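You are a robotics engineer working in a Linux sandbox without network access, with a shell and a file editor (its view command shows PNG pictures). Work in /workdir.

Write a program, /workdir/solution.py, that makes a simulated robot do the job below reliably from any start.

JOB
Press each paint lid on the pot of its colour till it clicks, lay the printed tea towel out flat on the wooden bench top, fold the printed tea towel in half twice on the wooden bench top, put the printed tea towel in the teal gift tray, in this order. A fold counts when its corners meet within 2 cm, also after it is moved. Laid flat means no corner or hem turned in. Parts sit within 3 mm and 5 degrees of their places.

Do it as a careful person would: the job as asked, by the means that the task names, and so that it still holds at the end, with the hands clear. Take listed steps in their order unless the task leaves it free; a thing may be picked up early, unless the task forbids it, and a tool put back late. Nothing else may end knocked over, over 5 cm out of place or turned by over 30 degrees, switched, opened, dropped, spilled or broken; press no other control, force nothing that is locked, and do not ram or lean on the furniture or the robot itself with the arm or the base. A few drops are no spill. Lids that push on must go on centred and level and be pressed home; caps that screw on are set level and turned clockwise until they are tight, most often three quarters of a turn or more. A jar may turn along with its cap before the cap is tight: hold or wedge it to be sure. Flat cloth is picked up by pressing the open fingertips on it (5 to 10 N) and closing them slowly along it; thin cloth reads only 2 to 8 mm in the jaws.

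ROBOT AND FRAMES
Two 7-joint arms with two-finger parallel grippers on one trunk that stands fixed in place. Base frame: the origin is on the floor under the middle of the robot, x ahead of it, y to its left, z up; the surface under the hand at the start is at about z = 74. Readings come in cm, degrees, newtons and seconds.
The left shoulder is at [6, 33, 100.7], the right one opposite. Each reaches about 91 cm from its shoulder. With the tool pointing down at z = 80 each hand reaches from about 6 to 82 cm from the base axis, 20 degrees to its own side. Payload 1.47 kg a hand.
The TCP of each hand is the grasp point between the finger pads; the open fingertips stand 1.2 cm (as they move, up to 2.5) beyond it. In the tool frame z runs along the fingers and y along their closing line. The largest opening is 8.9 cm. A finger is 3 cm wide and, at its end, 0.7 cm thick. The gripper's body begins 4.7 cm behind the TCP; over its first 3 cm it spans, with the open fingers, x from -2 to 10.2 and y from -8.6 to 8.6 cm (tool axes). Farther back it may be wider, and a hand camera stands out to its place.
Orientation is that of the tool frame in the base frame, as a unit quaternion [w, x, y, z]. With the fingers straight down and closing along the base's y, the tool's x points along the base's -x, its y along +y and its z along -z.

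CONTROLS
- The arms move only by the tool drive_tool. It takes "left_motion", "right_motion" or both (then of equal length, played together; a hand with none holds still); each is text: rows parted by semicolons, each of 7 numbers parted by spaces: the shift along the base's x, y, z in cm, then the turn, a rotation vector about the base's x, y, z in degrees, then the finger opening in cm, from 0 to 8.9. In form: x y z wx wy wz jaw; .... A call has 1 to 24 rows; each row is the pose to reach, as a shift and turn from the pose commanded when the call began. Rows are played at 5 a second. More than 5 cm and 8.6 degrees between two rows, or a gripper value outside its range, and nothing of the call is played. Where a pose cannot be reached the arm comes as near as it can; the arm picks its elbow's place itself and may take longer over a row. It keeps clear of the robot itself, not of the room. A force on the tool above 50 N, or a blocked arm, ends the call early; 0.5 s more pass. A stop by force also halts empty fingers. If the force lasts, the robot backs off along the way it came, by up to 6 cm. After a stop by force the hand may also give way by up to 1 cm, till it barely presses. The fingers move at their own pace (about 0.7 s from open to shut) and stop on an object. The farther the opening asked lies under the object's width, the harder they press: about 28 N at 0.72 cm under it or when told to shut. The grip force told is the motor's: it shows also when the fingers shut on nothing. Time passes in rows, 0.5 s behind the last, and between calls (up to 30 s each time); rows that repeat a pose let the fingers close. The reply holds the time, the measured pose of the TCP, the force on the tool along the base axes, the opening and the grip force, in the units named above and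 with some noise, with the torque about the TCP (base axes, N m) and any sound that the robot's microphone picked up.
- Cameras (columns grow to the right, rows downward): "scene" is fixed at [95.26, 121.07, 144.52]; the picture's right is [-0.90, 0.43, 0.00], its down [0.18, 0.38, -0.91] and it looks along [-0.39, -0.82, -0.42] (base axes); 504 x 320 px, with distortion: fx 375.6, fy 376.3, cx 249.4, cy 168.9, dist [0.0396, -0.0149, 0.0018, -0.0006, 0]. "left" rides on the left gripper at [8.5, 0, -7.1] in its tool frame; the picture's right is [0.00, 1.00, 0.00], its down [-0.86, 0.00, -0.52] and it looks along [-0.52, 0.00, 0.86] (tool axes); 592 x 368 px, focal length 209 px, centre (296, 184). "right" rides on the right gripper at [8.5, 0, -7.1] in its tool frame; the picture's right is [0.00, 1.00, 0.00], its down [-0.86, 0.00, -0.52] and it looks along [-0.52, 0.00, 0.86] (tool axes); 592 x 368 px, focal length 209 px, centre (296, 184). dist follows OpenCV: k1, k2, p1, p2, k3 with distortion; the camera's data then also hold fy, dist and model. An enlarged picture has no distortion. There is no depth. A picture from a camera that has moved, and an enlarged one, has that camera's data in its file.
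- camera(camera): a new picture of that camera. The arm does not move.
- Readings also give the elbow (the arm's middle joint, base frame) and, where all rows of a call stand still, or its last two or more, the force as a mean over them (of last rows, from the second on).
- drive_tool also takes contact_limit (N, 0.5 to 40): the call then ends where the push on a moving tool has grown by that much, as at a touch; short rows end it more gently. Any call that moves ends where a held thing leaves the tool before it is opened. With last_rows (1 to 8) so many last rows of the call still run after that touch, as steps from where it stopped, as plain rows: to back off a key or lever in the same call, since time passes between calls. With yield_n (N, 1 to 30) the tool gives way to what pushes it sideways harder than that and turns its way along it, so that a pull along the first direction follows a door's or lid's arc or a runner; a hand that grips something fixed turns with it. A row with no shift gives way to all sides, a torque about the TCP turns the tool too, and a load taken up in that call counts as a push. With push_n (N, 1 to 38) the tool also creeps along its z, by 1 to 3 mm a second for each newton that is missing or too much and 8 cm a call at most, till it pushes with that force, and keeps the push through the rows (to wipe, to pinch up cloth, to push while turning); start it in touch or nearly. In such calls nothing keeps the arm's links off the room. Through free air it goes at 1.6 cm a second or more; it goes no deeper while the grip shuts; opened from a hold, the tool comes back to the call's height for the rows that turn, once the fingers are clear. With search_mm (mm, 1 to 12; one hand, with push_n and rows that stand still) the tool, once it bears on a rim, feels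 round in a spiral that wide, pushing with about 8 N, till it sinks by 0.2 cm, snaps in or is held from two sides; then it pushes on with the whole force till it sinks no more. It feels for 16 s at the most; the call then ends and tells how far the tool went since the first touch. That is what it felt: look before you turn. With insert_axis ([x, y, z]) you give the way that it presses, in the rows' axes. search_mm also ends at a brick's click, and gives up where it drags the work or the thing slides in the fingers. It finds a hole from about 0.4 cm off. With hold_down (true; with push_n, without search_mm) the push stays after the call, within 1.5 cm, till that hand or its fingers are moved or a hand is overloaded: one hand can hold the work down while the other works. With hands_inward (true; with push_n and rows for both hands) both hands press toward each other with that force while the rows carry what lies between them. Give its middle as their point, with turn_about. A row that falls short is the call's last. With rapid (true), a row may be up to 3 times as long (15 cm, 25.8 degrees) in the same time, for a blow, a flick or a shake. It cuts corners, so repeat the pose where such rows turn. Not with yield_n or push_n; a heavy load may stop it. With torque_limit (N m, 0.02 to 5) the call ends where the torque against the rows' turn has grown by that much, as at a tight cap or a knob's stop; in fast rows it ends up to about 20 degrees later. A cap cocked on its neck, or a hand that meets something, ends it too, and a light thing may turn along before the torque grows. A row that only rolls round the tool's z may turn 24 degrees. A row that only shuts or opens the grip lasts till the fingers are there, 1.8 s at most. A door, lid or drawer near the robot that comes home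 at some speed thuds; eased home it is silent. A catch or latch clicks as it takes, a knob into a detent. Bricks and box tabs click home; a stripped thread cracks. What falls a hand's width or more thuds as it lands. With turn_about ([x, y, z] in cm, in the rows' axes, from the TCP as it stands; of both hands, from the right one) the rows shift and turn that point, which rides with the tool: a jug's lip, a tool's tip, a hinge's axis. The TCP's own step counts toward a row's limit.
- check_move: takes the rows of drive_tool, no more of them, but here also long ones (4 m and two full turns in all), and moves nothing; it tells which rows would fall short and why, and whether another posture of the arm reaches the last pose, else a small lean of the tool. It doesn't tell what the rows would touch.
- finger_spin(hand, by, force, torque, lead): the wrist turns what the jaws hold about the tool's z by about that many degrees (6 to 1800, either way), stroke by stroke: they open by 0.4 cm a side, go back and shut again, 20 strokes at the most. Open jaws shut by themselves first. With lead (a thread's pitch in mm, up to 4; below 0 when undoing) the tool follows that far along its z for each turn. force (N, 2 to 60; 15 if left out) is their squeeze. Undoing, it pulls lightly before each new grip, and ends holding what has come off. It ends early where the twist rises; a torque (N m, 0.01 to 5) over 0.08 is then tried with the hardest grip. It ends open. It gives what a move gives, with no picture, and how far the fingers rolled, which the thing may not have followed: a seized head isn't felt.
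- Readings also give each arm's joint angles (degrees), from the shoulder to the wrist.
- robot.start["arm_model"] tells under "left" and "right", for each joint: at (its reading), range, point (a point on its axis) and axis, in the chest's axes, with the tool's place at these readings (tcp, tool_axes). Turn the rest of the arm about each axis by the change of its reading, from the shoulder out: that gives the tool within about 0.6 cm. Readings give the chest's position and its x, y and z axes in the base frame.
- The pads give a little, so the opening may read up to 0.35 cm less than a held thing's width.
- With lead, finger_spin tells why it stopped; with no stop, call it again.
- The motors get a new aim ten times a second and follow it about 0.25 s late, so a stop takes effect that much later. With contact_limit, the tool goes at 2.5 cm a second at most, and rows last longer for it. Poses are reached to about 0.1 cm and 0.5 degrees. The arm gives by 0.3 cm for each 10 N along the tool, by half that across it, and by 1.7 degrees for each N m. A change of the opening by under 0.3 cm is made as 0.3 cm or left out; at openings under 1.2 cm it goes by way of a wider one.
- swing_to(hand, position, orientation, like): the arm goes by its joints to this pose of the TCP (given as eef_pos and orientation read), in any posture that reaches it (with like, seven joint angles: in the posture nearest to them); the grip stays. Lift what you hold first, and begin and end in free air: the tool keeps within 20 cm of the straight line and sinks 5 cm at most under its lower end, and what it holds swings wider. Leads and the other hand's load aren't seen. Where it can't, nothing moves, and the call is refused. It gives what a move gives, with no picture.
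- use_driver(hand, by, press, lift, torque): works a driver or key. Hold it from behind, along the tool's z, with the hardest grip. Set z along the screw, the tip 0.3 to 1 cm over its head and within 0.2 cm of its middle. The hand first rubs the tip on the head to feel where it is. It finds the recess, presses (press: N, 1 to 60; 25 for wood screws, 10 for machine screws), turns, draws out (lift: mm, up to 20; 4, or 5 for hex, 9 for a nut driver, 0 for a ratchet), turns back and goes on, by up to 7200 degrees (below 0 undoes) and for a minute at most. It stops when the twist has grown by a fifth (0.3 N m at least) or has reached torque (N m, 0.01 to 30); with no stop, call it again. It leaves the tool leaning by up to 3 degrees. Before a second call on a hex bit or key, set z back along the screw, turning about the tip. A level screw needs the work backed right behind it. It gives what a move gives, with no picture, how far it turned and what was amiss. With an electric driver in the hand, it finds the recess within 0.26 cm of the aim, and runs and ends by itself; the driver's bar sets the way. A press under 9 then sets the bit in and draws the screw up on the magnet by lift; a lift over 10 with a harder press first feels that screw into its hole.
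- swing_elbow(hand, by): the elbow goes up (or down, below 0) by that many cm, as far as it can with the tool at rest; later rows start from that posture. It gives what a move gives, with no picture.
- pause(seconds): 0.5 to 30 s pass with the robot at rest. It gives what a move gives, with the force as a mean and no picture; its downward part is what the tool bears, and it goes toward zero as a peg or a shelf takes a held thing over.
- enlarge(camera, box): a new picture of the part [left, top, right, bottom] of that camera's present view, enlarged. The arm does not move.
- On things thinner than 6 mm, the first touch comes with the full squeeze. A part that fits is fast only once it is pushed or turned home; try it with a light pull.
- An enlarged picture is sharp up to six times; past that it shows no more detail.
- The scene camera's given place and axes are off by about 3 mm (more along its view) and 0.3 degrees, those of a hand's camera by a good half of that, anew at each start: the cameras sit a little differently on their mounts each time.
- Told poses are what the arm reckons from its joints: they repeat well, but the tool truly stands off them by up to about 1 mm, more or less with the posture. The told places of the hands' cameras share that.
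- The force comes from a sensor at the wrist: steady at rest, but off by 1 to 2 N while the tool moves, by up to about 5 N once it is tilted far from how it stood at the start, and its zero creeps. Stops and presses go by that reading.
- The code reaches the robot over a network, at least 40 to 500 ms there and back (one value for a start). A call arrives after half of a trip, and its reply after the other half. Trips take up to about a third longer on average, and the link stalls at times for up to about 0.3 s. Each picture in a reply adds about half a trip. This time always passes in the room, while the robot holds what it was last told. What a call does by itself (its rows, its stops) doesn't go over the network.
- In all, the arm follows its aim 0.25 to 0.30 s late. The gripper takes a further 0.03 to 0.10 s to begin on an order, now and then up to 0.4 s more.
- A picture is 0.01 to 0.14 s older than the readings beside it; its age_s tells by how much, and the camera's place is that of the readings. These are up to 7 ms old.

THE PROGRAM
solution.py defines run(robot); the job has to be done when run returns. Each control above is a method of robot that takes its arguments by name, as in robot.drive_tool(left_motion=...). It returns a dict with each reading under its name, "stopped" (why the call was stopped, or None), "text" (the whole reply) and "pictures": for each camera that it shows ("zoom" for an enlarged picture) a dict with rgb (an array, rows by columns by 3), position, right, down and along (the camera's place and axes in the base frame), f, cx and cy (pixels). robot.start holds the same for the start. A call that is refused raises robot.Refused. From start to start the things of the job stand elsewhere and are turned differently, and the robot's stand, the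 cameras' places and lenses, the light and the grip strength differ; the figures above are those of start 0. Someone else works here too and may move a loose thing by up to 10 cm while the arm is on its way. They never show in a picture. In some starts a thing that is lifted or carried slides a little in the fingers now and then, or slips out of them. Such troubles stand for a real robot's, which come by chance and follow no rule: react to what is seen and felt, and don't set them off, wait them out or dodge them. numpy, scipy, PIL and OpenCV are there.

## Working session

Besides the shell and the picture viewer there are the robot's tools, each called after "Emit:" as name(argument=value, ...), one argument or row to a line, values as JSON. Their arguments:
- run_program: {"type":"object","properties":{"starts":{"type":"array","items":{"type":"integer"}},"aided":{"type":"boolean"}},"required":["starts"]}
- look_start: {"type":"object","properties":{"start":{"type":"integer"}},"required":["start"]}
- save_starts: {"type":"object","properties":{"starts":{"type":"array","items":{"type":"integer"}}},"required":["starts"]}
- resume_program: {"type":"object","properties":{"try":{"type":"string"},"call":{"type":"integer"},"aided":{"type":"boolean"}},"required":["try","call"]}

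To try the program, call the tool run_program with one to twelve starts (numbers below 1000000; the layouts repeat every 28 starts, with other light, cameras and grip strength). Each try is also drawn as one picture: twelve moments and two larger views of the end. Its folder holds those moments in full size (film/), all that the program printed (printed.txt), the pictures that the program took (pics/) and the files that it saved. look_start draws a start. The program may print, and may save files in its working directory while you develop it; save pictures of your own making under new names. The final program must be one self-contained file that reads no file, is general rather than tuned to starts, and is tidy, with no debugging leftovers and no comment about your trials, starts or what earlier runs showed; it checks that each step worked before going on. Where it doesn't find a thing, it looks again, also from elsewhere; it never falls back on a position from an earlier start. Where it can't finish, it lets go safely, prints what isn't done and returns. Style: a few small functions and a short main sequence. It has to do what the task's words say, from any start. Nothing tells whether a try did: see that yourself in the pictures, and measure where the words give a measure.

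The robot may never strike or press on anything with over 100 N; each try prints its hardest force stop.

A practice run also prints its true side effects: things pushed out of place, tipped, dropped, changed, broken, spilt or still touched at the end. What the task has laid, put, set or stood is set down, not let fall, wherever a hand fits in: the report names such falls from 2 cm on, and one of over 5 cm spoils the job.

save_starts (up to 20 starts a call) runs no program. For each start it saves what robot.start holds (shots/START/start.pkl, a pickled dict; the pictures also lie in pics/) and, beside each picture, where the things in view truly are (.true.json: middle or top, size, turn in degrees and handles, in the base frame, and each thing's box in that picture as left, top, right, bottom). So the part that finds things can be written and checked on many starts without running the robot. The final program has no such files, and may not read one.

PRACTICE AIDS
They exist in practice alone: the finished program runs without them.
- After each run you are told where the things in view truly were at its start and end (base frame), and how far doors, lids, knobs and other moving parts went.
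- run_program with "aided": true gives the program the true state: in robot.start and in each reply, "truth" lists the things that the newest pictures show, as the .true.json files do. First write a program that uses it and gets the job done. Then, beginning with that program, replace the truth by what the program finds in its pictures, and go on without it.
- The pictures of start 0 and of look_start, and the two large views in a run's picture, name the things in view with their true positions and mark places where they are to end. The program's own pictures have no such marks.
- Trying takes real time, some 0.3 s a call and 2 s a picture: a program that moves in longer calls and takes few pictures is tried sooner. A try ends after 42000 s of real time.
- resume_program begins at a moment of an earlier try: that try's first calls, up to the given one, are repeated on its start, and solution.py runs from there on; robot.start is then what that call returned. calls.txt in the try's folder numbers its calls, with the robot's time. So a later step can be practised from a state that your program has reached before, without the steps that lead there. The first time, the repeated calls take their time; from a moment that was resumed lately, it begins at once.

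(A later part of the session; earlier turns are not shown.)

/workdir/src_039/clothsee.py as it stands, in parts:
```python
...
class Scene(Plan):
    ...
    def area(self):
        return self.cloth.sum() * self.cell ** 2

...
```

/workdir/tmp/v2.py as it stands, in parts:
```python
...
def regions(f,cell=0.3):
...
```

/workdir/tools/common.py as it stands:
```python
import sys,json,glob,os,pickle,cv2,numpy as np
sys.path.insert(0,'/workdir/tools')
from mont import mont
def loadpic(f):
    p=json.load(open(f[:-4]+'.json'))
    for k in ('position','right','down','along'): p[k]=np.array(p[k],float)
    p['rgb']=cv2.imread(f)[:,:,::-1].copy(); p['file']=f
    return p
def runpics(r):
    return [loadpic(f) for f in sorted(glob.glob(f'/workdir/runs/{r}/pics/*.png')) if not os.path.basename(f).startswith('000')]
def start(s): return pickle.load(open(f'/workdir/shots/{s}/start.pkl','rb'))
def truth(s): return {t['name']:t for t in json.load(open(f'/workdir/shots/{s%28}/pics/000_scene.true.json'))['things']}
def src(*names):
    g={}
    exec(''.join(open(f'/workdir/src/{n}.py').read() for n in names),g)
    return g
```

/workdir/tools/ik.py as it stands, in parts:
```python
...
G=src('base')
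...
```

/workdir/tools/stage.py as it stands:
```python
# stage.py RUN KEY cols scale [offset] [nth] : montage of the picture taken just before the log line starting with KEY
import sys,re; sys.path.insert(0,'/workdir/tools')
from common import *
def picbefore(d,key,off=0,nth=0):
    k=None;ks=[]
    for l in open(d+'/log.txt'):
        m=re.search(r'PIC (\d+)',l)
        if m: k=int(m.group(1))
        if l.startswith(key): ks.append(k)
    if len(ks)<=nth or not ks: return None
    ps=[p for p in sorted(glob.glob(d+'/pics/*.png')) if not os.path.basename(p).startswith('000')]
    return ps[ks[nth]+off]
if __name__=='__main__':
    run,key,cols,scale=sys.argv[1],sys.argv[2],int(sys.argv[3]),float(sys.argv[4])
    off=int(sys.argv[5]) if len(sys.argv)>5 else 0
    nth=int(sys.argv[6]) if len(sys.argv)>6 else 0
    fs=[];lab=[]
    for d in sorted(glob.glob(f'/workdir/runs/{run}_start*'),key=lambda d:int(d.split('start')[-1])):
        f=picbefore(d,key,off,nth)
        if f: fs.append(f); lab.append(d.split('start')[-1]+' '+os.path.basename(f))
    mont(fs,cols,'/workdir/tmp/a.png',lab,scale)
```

View /workdir/tmp/a.png

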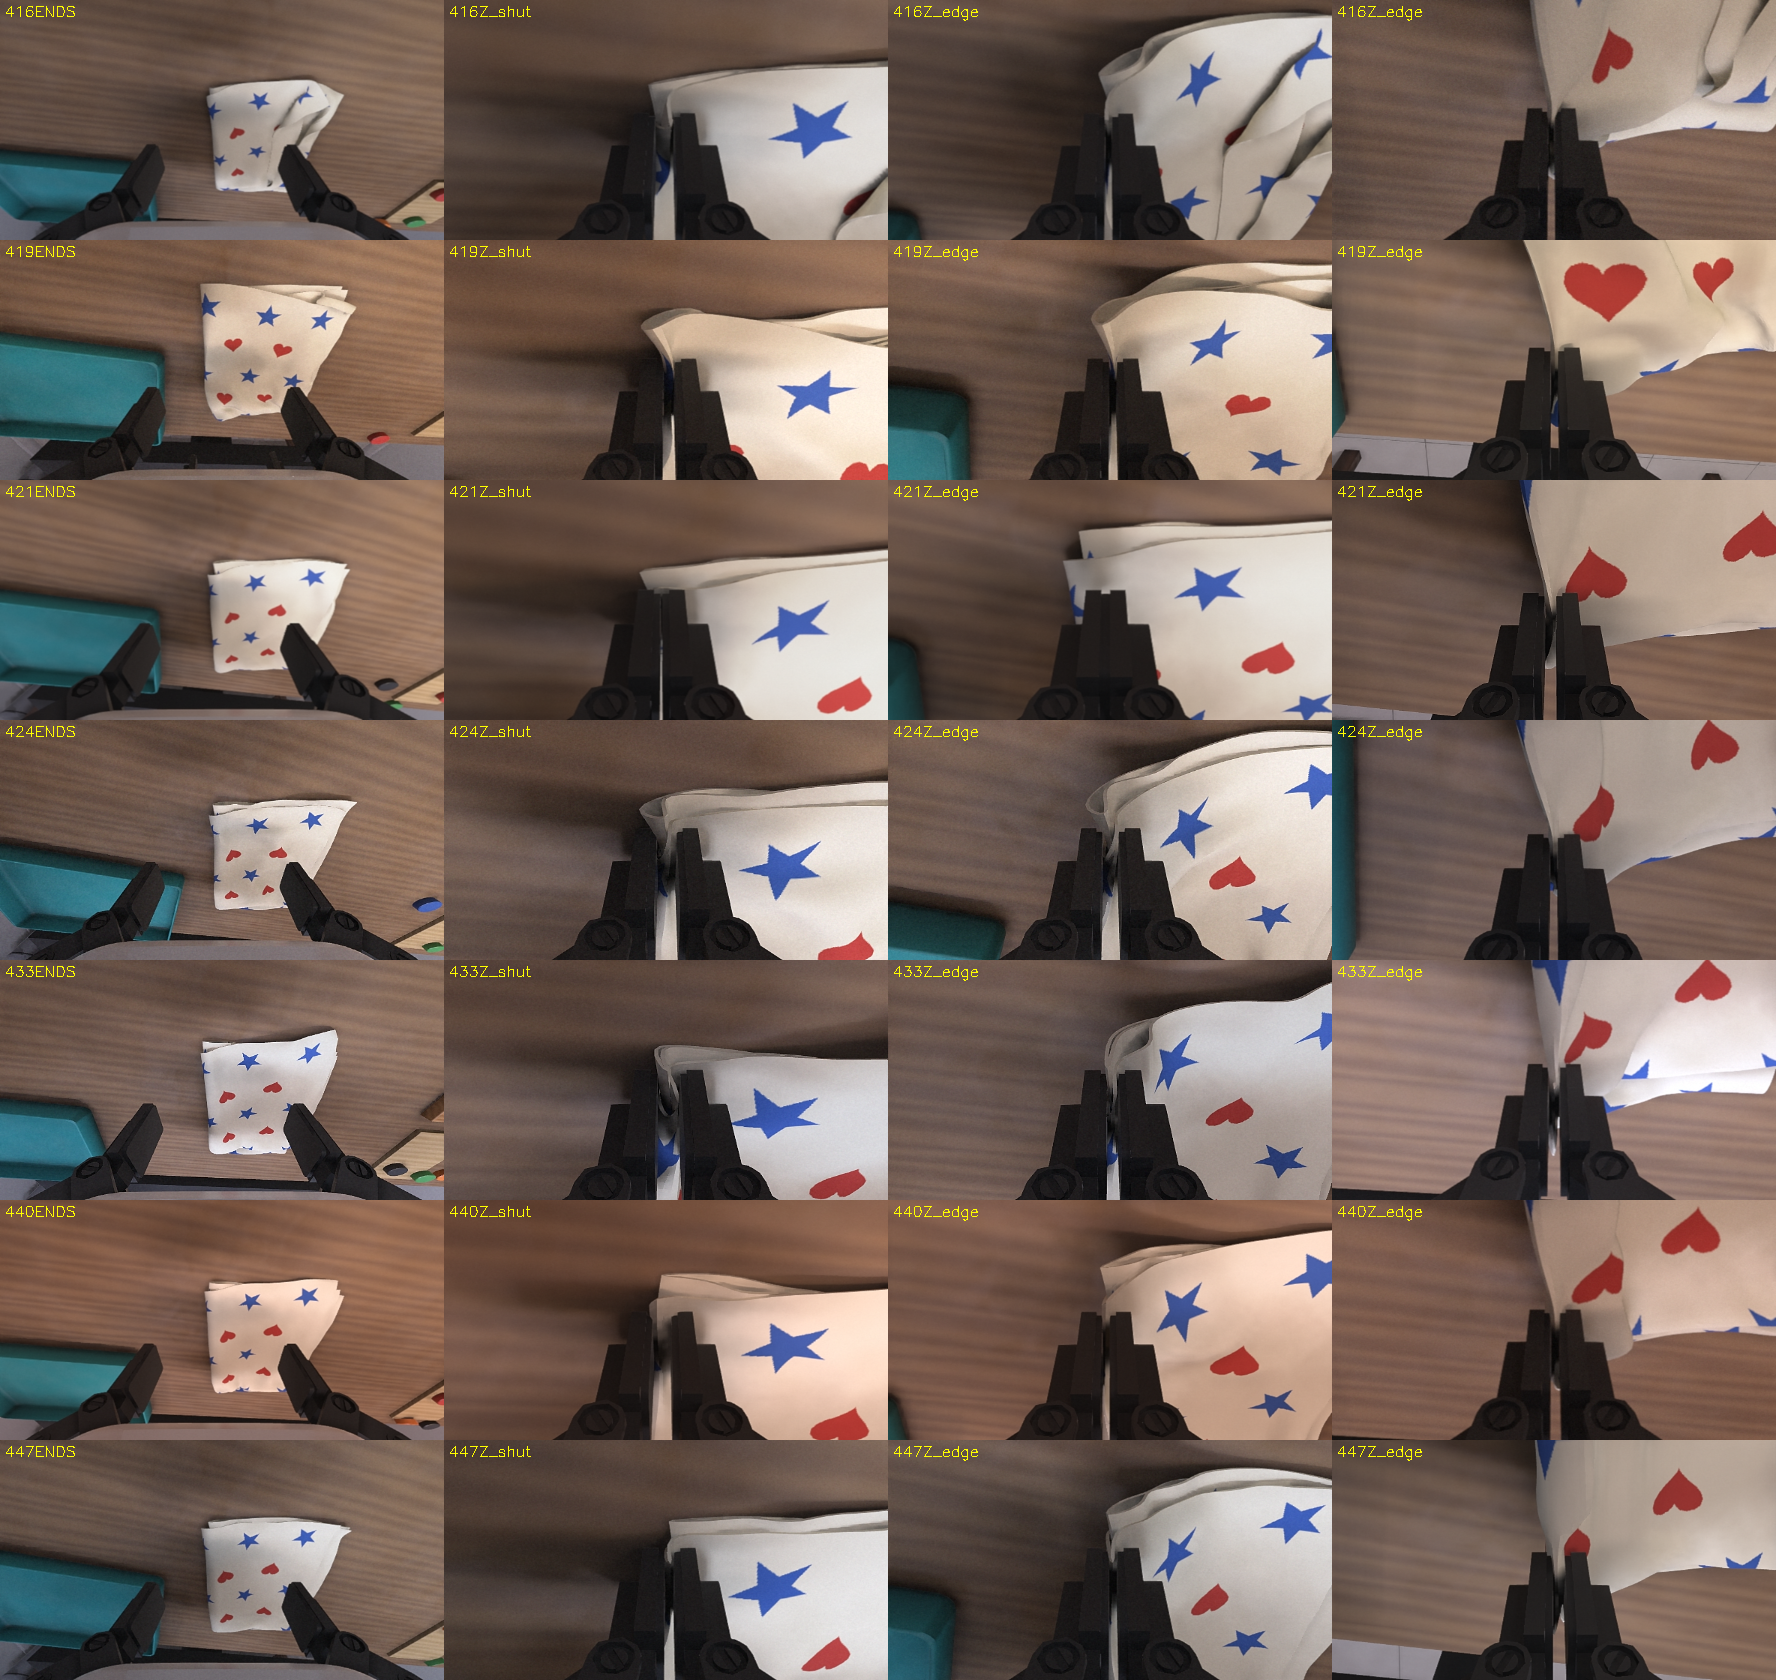

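```bash
cd /workdir && grep -n -E "^#|RELAX" runs/039_start417/log.txt | grep -v PIC | tail -32 | head -22 | cut -c1-330; ls runs/039_start417; tail -3 runs/039_start417/calls.txt | cut -c1-300; cat tools/ik.py | head -60; python - <<'EOF'
import sys; sys.path.insert(0,'/workdir/tools')
from mv import *
f=picbefore('/workdir/runs/039_start412','SETBACK',0,-1); pic=loadpic(f); print(f,G['wood_colour'](pic))
S=G['Scene'](pic,75.1,((47,-1),(65,17)),.1,.01); r,g,b=G['shades'](S.rgb)
print(S.area(),S.wood.mean(),np.percentile(b,[5,25,50,75,95]).round(2),np.percentile(r-b,[5,25,50,75,95]).round(2))
cv2.imwrite('/workdir/tmp/a.png',cv2.imread(f))
EOF
```

```text
235:#168 [1380] t=340.4  l n=12 [37.5, 14.21, 84.0, 269.35, -0.08, 0.24] F[0.1, 0.1, 0.2] w8.88 j7=68 | r n=12 [36.83, -16.44, 84.07, 88.87, -0.08, 0.08] F[-0.2, 0.1, 0.6] w8.88 j7=116 |   
239:#171 [1382] t=343.1  l n=4 [35.58, 13.31, 75.51, 268.7, 1.86, -0.1] F[0.0, 0.3, 0.1] w4.20 j7=70 | r n=4 [34.93, -16.12, 75.52, 89.19, 1.62, -0.01] F[0.1, 0.5, 0.5] w4.24 j7=122 |   
240:#172 [1385] t=344.5  l n=4 [35.5, 13.35, 74.06, 268.54, 1.86, -0.27] F[0.0, 0.3, 0.0] w4.24 j7=70 | r n=4 [35.04, -16.19, 74.05, 88.7, 1.86, -0.43] F[0.0, 0.2, 0.7] w4.24 j7=125 |   
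242:#173 [1387] t=345.2  l n=1 [35.52, 13.34, 74.01, 268.7, 1.78, -0.18] F[-1.8, 0.1, 6.8] w4.24 j7=70 | r n=1 [35.08, -16.17, 74.03, 88.7, 1.78, -0.34] F[-1.2, -1.1, 6.0] w4.24 j7=125 |   
245:#174 [1395] t=347.3  l n=7 [37.72, 13.29, 74.14, 268.87, 2.84, 0.05] F[-1.5, 0.4, 6.1] w0.29 j7=69 | r n=7 [37.24, -16.12, 74.18, 88.7, 2.83, -0.28] F[0.9, 0.4, 3.0] w0.24 j7=125 |   
246:#175 [1400] t=348.6  l n=2 [37.51, 13.28, 76.64, 268.87, -0.33, -0.32] F[-0.1, 0.1, -0.2] w0.20 j7=70 | r n=2 [37.0, -16.25, 76.54, 89.19, 0.0, 0.32] F[0.1, 0.6, 0.6] w0.20 j7=118 |   
251:#178 [1411] t=351.4  l n=6 [45.37, 13.39, 100.84, 269.84, -0.16, 0.0] F[-0.1, 0.1, -0.4] w0.20 j7=77 | r n=6 [45.43, -12.58, 101.0, 89.68, -0.33, -0.49] F[0.1, 0.4, 0.4] w0.20 j7=117 |   
252:#179 [1417] t=353.0  l n=1 [45.44, 14.87, 101.02, 270.32, 0.32, 0.33] F[-0.3, 0.1, -0.4] w0.20 j7=76 | r n=1 [45.39, -13.81, 100.96, 90.16, -0.08, 0.24] F[0.0, 0.7, 0.1] w0.20 j7=114 |   
253:#180 [1419] t=353.8  l n=1 [45.39, 15.29, 101.01, 269.84, -0.08, -0.08] F[-0.2, 0.1, -0.3] w0.20 j7=75 | r n=1 [45.4, -14.41, 100.99, 90.16, 0.16, 0.0] F[0.7, 0.4, 0.2] w0.20 j7=114 |   
254:#181 [1423] t=354.7  l n=1 [45.43, 15.76, 101.01, 270.16, 0.0, -0.16] F[0.3, -2.4, -0.1] w0.20 j7=75 | r n=1 [45.41, -14.9, 101.1, 90.16, 0.32, 0.0] F[0.2, 2.8, 0.3] w0.24 j7=113 |   
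256:#182 [1431] t=356.9  l n=8 [26.35, 13.58, 124.02, 270.32, 0.24, -0.08] F[-0.1, -0.6, -0.7] w0.20 j7=86 | r n=8 [26.37, -16.61, 123.84, 89.68, -0.32, 0.0] F[0.5, 1.2, 0.2] w0.20 j7=120 |   
257:#183 [1451] t=362.4  l n=21 [75.32, 13.36, 78.07, 269.68, 5.43, -1.56] F[0.1, 0.0, -0.2] w0.20 j7=82 | r n=21 [75.36, -16.56, 78.22, 90.08, 3.97, 0.89] F[-0.3, 0.9, 0.3] w0.20 j7=104 |   
258:#184 [1461] t=365.2  l n=7 [81.3, 13.48, 74.79, 269.83, 25.16, -6.41] F[0.2, -0.7, 1.0] w0.20 j7=71 | r n=7 [81.24, -16.59, 74.79, 90.08, 23.35, 5.08] F[0.5, 0.2, 1.2] w0.20 j7=104 |   
259:#185 [1467] t=368.4  l n=9 [81.56, 14.13, 80.03, 269.83, 25.24, -6.33] F[0.1, -0.1, 0.4] w1.40 j7=71 | r n=9 [81.66, -16.99, 79.76, 90.0, 23.42, 4.98] F[0.6, 0.2, 0.5] w1.36 j7=103 |   
261:#186 [1470] t=372.4  l n=13 [48.09, 39.36, 115.97, 179.89, 0.11, -0.11] F[-0.1, 0.2, -0.1] w8.83 j7=-32 | r n=13 [58.55, -8.13, 112.16, 89.92, 3.81, 1.54] F[0.3, 0.5, 0.3] w8.83 j7=117 |   
262:#187 [1470] t=373.3 swing_elbow r n=1 [58.54, -8.12, 112.15, 89.92, 3.73, 1.62] F[0.3, 0.4, 0.5] w8.83 j7=117 | {'hand': 'right', 'by': 15}  ['right hand out of reach, approached as far as the arm can: row 1']
267:#190 [1474] t=377.6  l n=12 [36.5, 12.11, 84.07, 272.51, 0.08, 0.24] F[-0.3, 0.2, 0.2] w8.83 j7=72 | r n=12 [37.74, -19.39, 84.17, 91.94, -0.16, -0.0] F[0.1, 0.1, 0.5] w8.83 j7=109 |   
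271:#193 [1475] t=379.2  l n=4 [36.26, 12.12, 83.46, 272.51, 0.16, 0.0] F[-0.3, 0.5, 0.3] w4.24 j7=72 | r n=4 [36.7, -19.28, 81.81, 92.11, 0.65, 0.01] F[0.4, 0.2, 0.4] w4.24 j7=110 |   ["left hand out of reach, approached as far as the arm can: row 1 (row 1: the arm would meet the robot's body; short by 1.8 cm and 1.0 degrees)"]
272:#194 [1476] t=380.1 swing_elbow l n=1 [36.26, 12.12, 83.46, 272.51, 0.16, 0.0] F[0.0, 0.3, 0.2] w4.24 j7=72 | {'hand': 'left', 'by': 15}  ['left hand out of reach, approached as far as the arm can: row 1']
273:#195 [1476] t=380.9 swing_elbow r n=1 [36.7, -19.28, 81.82, 92.11, 0.65, 0.01] F[0.4, 0.3, 0.5] w4.24 j7=110 | {'hand': 'right', 'by': 15}  ['right hand out of reach, approached as far as the arm can: row 1']
274:#196 [1477] t=381.8  l n=3 [36.15, 12.08, 83.37, 272.51, 0.16, 0.0] F[0.0, -0.1, 0.1] w4.24 j7=72 | r n=3 [35.71, -19.3, 79.55, 92.11, 1.86, 0.12] F[0.3, 0.3, 0.5] w4.24 j7=111 |   ["left hand out of reach, approached as far as the arm can: row 1 (row 1: the arm would meet the robot's body; short by 4.1 cm and 2.0 degrees)"]
275:#197 [1478] t=382.6 swing_elbow l n=1 [36.16, 12.07, 83.37, 272.51, 0.16, 0.0] F[-0.3, 0.1, -0.1] w4.24 j7=72 | {'hand': 'left', 'by': 15}  ['left hand out of reach, approached as far as the arm can: row 1']
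calls.txt
film
film.png
log.txt
pics
printed.txt
solution.py
truth000.json
truth001.json
truth002.json
truth003.json
truth004.json
truth005.json
truth006.json
truth007.json
truth008.json
truth009.json
truth010.json
truth011.json
truth012.json
truth013.json
truth014.json
truth015.json
truth016.json
truth017.json
truth018.json
truth019.json
truth020.json
truth021.json
truth022.json
truth023.json
truth024.json
truth025.json
truth026.json
truth027.json
truth028.json
truth029.json
truth030.json
truth031.json
truth032.json
truth033.json
truth034.json
truth035.json
truth036.json
205 390.0 s drive_tool
206 391.6 s drive_tool
207 393.2 s drive_tool
import sys; sys.path.insert(0,'/workdir/tools')
from common import *
from scipy.spatial.transform import Rotation as Rot
from scipy.optimize import least_squares
G=src('base')
S=start(0); M=S['arm_model']
def joints(h): return [dict(at=a,range=r,point=p,axis=x) for a,r,p,x in zip(*(M[h][k] for k in ('at','range','point','axis')))]
def fk(h,q):
    R=np.eye(3); t=np.zeros(3)
    for j,a in zip(joints(h),q):
        r=Rot.from_rotvec(np.array(j['axis'])*(a-j['at']),degrees=True).as_matrix(); p=np.array(j['point'])
        t=t+R@(p-r@p); R=R@r
    return R@np.array(M[h]['tcp'])+t+[0,0,100.73], R@np.array(M[h]['tool_axes']).T
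def ik(h,p,q0=None):
    J=joints(h); lo,hi=np.array([j['range'] for j in J]).T
    q0=np.clip(q0 if q0 is not None else [0,0,0,110,0,70,0],lo+1,hi-1); T=G['tcp'](p); Rg=G['rotation'](p).as_matrix()
    def f(q):
        t,R=fk(h,q); return np.r_[t-T,20*Rot.from_matrix(R@Rg.T).as_rotvec(),1e-4*(q-q0)]
    r=least_squares(f,q0,bounds=(lo,hi),max_nfev=60); return r.x,np.linalg.norm(r.fun[:6])
if __name__=='__main__':
    print([j['range'] for j in joints('right')])
    for z in (74,85,100,115):
        for lean in (0,15,-15):
            print(z,lean,[(r,round(ik('right',G['pose']((6+r,-33),z,180,(lean,0)))[1],1)) for r in (10,13,16,19,22,25,28)])
/workdir/runs/039_start412/pics/189_left.png (np.float32(0.43290615), np.float32(4.773148))
2.0000000000000004 0.35348765432098767 [3.55 3.84 3.98 4.29 4.96] [0.38 0.57 0.73 0.75 0.79]
```

View /workdir/tmp/a.png

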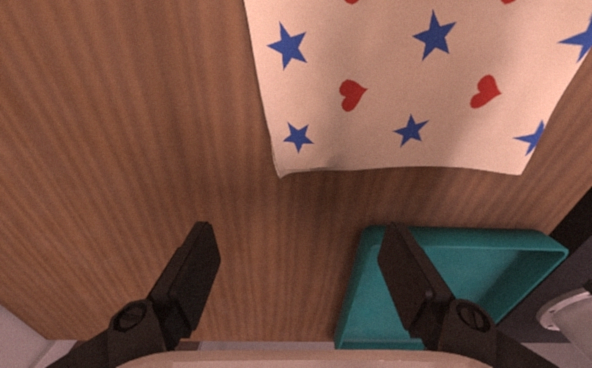

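```bash
cd /workdir && cat > tmp/v6.py <<'EOF'
import sys; sys.path.insert(0,'/workdir/tools'); sys.path.insert(0,'/workdir/tmp')
from v2 import *
for d in sorted(glob.glob('/workdir/runs/039_start*')+glob.glob('/workdir/runs/038_start*')):
    for cam in ('left','right'):
        rows=[]
        for f in sorted(glob.glob(d+f'/pics/*_{cam}.png'))[1:]:
            try: R=regions(f)
            except Exception: continue
            if not R: continue
            pic,P,cl,wd=R
            if cl.sum()<300 or wd.sum()<300: continue
            r,g,b=G['shades'](P.rgb); R_,G_,B_=G['shades'](pic['rgb'][358:,240:352])
            w=np.array([np.median((r-g)[wd]),np.median((g-b)[wd])]); c=np.array([np.median((r-g)[cl]),np.median((g-b)[cl])]); k=np.array([np.median(R_-G_),np.median(G_-B_)])
            rows.append([*w,*(w-k),*(w-c),np.median(G_)])
        a=np.array(rows)
        if len(a): print(d[-3:],cam[0],'%2d'%len(a),'wood',np.median(a[:,:2],0).round(2),'wood-body',np.median(a[:,2:4],0).round(2),'range',np.percentile(a[:,2:4].sum(1),[0,100]).round(2),'wood-cloth',np.median(a[:,4:6],0).round(2),np.percentile(a[:,6],[0,100]).round(1))
EOF
python tmp/v6.py
```

```text
365 l 12 wood [0.25 0.17] wood-body [0.18 0.2 ] range [0.29 0.62] wood-cloth [0.18 0.14] [4.4 5. ]
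365 r 11 wood [0.21 0.13] wood-body [0.17 0.17] range [0.31 0.39] wood-cloth [0.19 0.14] [4.7 4.9]
368 l 13 wood [0.22 0.16] wood-body [0.19 0.21] range [0.34 0.6 ] wood-cloth [0.19 0.15] [4.5 5.1]
368 r 13 wood [0.25 0.17] wood-body [0.14 0.13] range [0.23 0.37] wood-cloth [0.19 0.13] [4.7 5. ]
371 l  7 wood [0.23 0.15] wood-body [0.18 0.18] range [0.29 0.42] wood-cloth [0.22 0.14] [4.7 5.1]
371 r  7 wood [0.25 0.15] wood-body [0.16 0.16] range [0.3  0.38] wood-cloth [0.18 0.13] [4.8 5. ]
377 l 14 wood [0.23 0.16] wood-body [0.18 0.21] range [0.31 0.53] wood-cloth [0.2  0.13] [4.5 5.1]
377 r 14 wood [0.23 0.16] wood-body [0.17 0.16] range [0.28 0.41] wood-cloth [0.21 0.14] [4.8 5.1]
384 l  9 wood [0.24 0.17] wood-body [0.18 0.19] range [0.07 0.43] wood-cloth [0.16 0.13] [4.1 4.8]
384 r  9 wood [0.19 0.15] wood-body [0.17 0.16] range [0.29 0.4 ] wood-cloth [0.19 0.14] [4.9 5.1]
388 l 11 wood [0.2 0.1] wood-body [0.18 0.21] range [0.35 0.62] wood-cloth [0.18 0.13] [4.5 5. ]
388 r 10 wood [0.1  0.06] wood-body [0.16 0.16] range [0.29 0.39] wood-cloth [0.18 0.12] [4.8 5. ]
389 l 10 wood [0.26 0.19] wood-body [0.2 0.2] range [0.2  0.43] wood-cloth [0.2  0.17] [4.6 5. ]
389 r  9 wood [0.25 0.17] wood-body [0.17 0.17] range [0.27 0.4 ] wood-cloth [0.19 0.14] [4.9 5.1]
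391 l 14 wood [0.21 0.14] wood-body [0.18 0.19] range [0.12 0.49] wood-cloth [0.17 0.14] [4.5 5.1]
391 r 14 wood [0.22 0.16] wood-body [0.16 0.16] range [0.28 0.4 ] wood-cloth [0.18 0.12] [4.8 5. ]
393 l 19 wood [0.26 0.19] wood-body [0.19 0.2 ] range [0.28 0.46] wood-cloth [0.2  0.15] [4.6 4.9]
393 r 17 wood [0.23 0.14] wood-body [0.17 0.17] range [0.31 0.4 ] wood-cloth [0.18 0.13] [4.7 5. ]
396 l 12 wood [0.14 0.12] wood-body [0.19 0.2 ] range [0.3  0.44] wood-cloth [0.18 0.14] [4.7 5. ]
396 r 12 wood [0.23 0.16] wood-body [0.18 0.17] range [0.32 0.4 ] wood-cloth [0.19 0.13] [4.7 5. ]
399 l 13 wood [0.22 0.2 ] wood-body [0.19 0.21] range [0.33 0.55] wood-cloth [0.19 0.15] [4.4 5.1]
399 r 13 wood [0.22 0.16] wood-body [0.16 0.16] range [0.31 0.38] wood-cloth [0.19 0.14] [5.  5.2]
405 l 11 wood [0.25 0.18] wood-body [0.19 0.21] range [0.36 0.62] wood-cloth [0.19 0.14] [4.5 5.1]
405 r 11 wood [0.21 0.13] wood-body [0.16 0.15] range [0.3 0.4] wood-cloth [0.18 0.13] [4.8 5.1]
412 l  7 wood [0.44 0.25] wood-body [0.19 0.21] range [0.36 0.51] wood-cloth [0.19 0.14] [4.4 4.9]
412 r  6 wood [0.23 0.1 ] wood-body [0.16 0.17] range [0.28 0.38] wood-cloth [0.18 0.14] [4.7 5. ]
416 l 14 wood [0.21 0.15] wood-body [0.19 0.21] range [0.34 0.52] wood-cloth [0.18 0.13] [4.5 5. ]
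416 r 14 wood [0.24 0.17] wood-body [0.16 0.16] range [0.31 0.4 ] wood-cloth [0.19 0.14] [4.7 5. ]
417 l  6 wood [0.18 0.15] wood-body [0.18 0.2 ] range [0.34 0.6 ] wood-cloth [0.19 0.15] [4.6 5. ]
417 r  6 wood [0.24 0.18] wood-body [0.18 0.19] range [0.34 0.4 ] wood-cloth [0.2  0.15] [4.8 5. ]
419 l 10 wood [0.28 0.24] wood-body [0.19 0.21] range [0.31 0.55] wood-cloth [0.2  0.15] [4.5 5. ]
419 r 10 wood [0.24 0.22] wood-body [0.17 0.16] range [0.24 0.4 ] wood-cloth [0.2  0.14] [4.9 5.1]
421 l 11 wood [0.24 0.19] wood-body [0.19 0.21] range [0.28 0.47] wood-cloth [0.2  0.14] [4.6 4.9]
421 r 11 wood [0.25 0.18] wood-body [0.17 0.17] range [0.31 0.4 ] wood-cloth [0.2  0.14] [4.9 5.1]
424 l 10 wood [0.23 0.17] wood-body [0.18 0.2 ] range [0.12 0.4 ] wood-cloth [0.17 0.13] [4.5 5.1]
424 r 10 wood [0.22 0.13] wood-body [0.14 0.12] range [0.23 0.38] wood-cloth [0.18 0.12] [4.7 5.1]
427 l 10 wood [0.19 0.15] wood-body [0.18 0.21] range [0.33 0.52] wood-cloth [0.18 0.14] [4.5 5.2]
427 r 10 wood [0.16 0.12] wood-body [0.17 0.16] range [0.3  0.38] wood-cloth [0.17 0.12] [4.9 5.1]
433 l 14 wood [0.21 0.12] wood-body [0.19 0.18] range [0.22 0.41] wood-cloth [0.19 0.14] [4.6 5. ]
433 r 14 wood [0.21 0.1 ] wood-body [0.17 0.16] range [0.28 0.39] wood-cloth [0.19 0.12] [4.8 5.2]
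440 l 11 wood [0.34 0.23] wood-body [0.19 0.21] range [0.34 0.58] wood-cloth [0.19 0.14] [4.4 5.1]
440 r 11 wood [0.31 0.2 ] wood-body [0.17 0.17] range [0.31 0.42] wood-cloth [0.18 0.13] [4.7 4.9]
444 l  7 wood [0.25 0.21] wood-body [0.18 0.19] range [0.13 0.41] wood-cloth [0.14 0.12] [4.5 5.1]
444 r  7 wood [0.22 0.16] wood-body [0.16 0.15] range [0.28 0.39] wood-cloth [0.19 0.14] [4.8 5. ]
445 l 11 wood [0.24 0.17] wood-body [0.17 0.18] range [0.31 0.6 ] wood-cloth [0.19 0.13] [4.6 5. ]
445 r 10 wood [0.25 0.22] wood-body [0.17 0.18] range [0.28 0.4 ] wood-cloth [0.2  0.16] [4.7 4.9]
447 l 10 wood [0.19 0.13] wood-body [0.17 0.18] range [0.16 0.54] wood-cloth [0.17 0.12] [4.5 5.1]
447 r 10 wood [0.22 0.16] wood-body [0.16 0.16] range [0.29 0.39] wood-cloth [0.17 0.12] [4.9 5. ]
```

```bash
cd /workdir; ls; wc -l src/*.py
```

```text
pics
runs
shots
solution.py
src
src_012
src_013
src_019
src_021
src_022
src_025
src_027
src_028
src_029
src_030
src_034
src_037
src_038
src_039
start0
tmp
tools
   201 src/base.py
   593 src/cloth.py
   130 src/clothsee.py
    61 src/dev.py
    31 src/devcloth.py
    91 src/dry.py
    17 src/e1.py
    57 src/e10.py
   115 src/e11.py
   114 src/e12.py
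   119 src/e13.py
   152 src/e14.py
   121 src/e15.py
    10 src/e16.py
    19 src/e17.py
    35 src/e18.py
     9 src/e19.py
    18 src/e2.py
   114 src/e20.py
    12 src/e21.py
   132 src/e3.py
   167 src/e4.py
   107 src/e5.py
    22 src/e6.py
    26 src/e7.py
   289 src/e8.py
    24 src/e9.py
    58 src/geom.py
   163 src/lids.py
    92 src/lidsee.py
  3099 total
```

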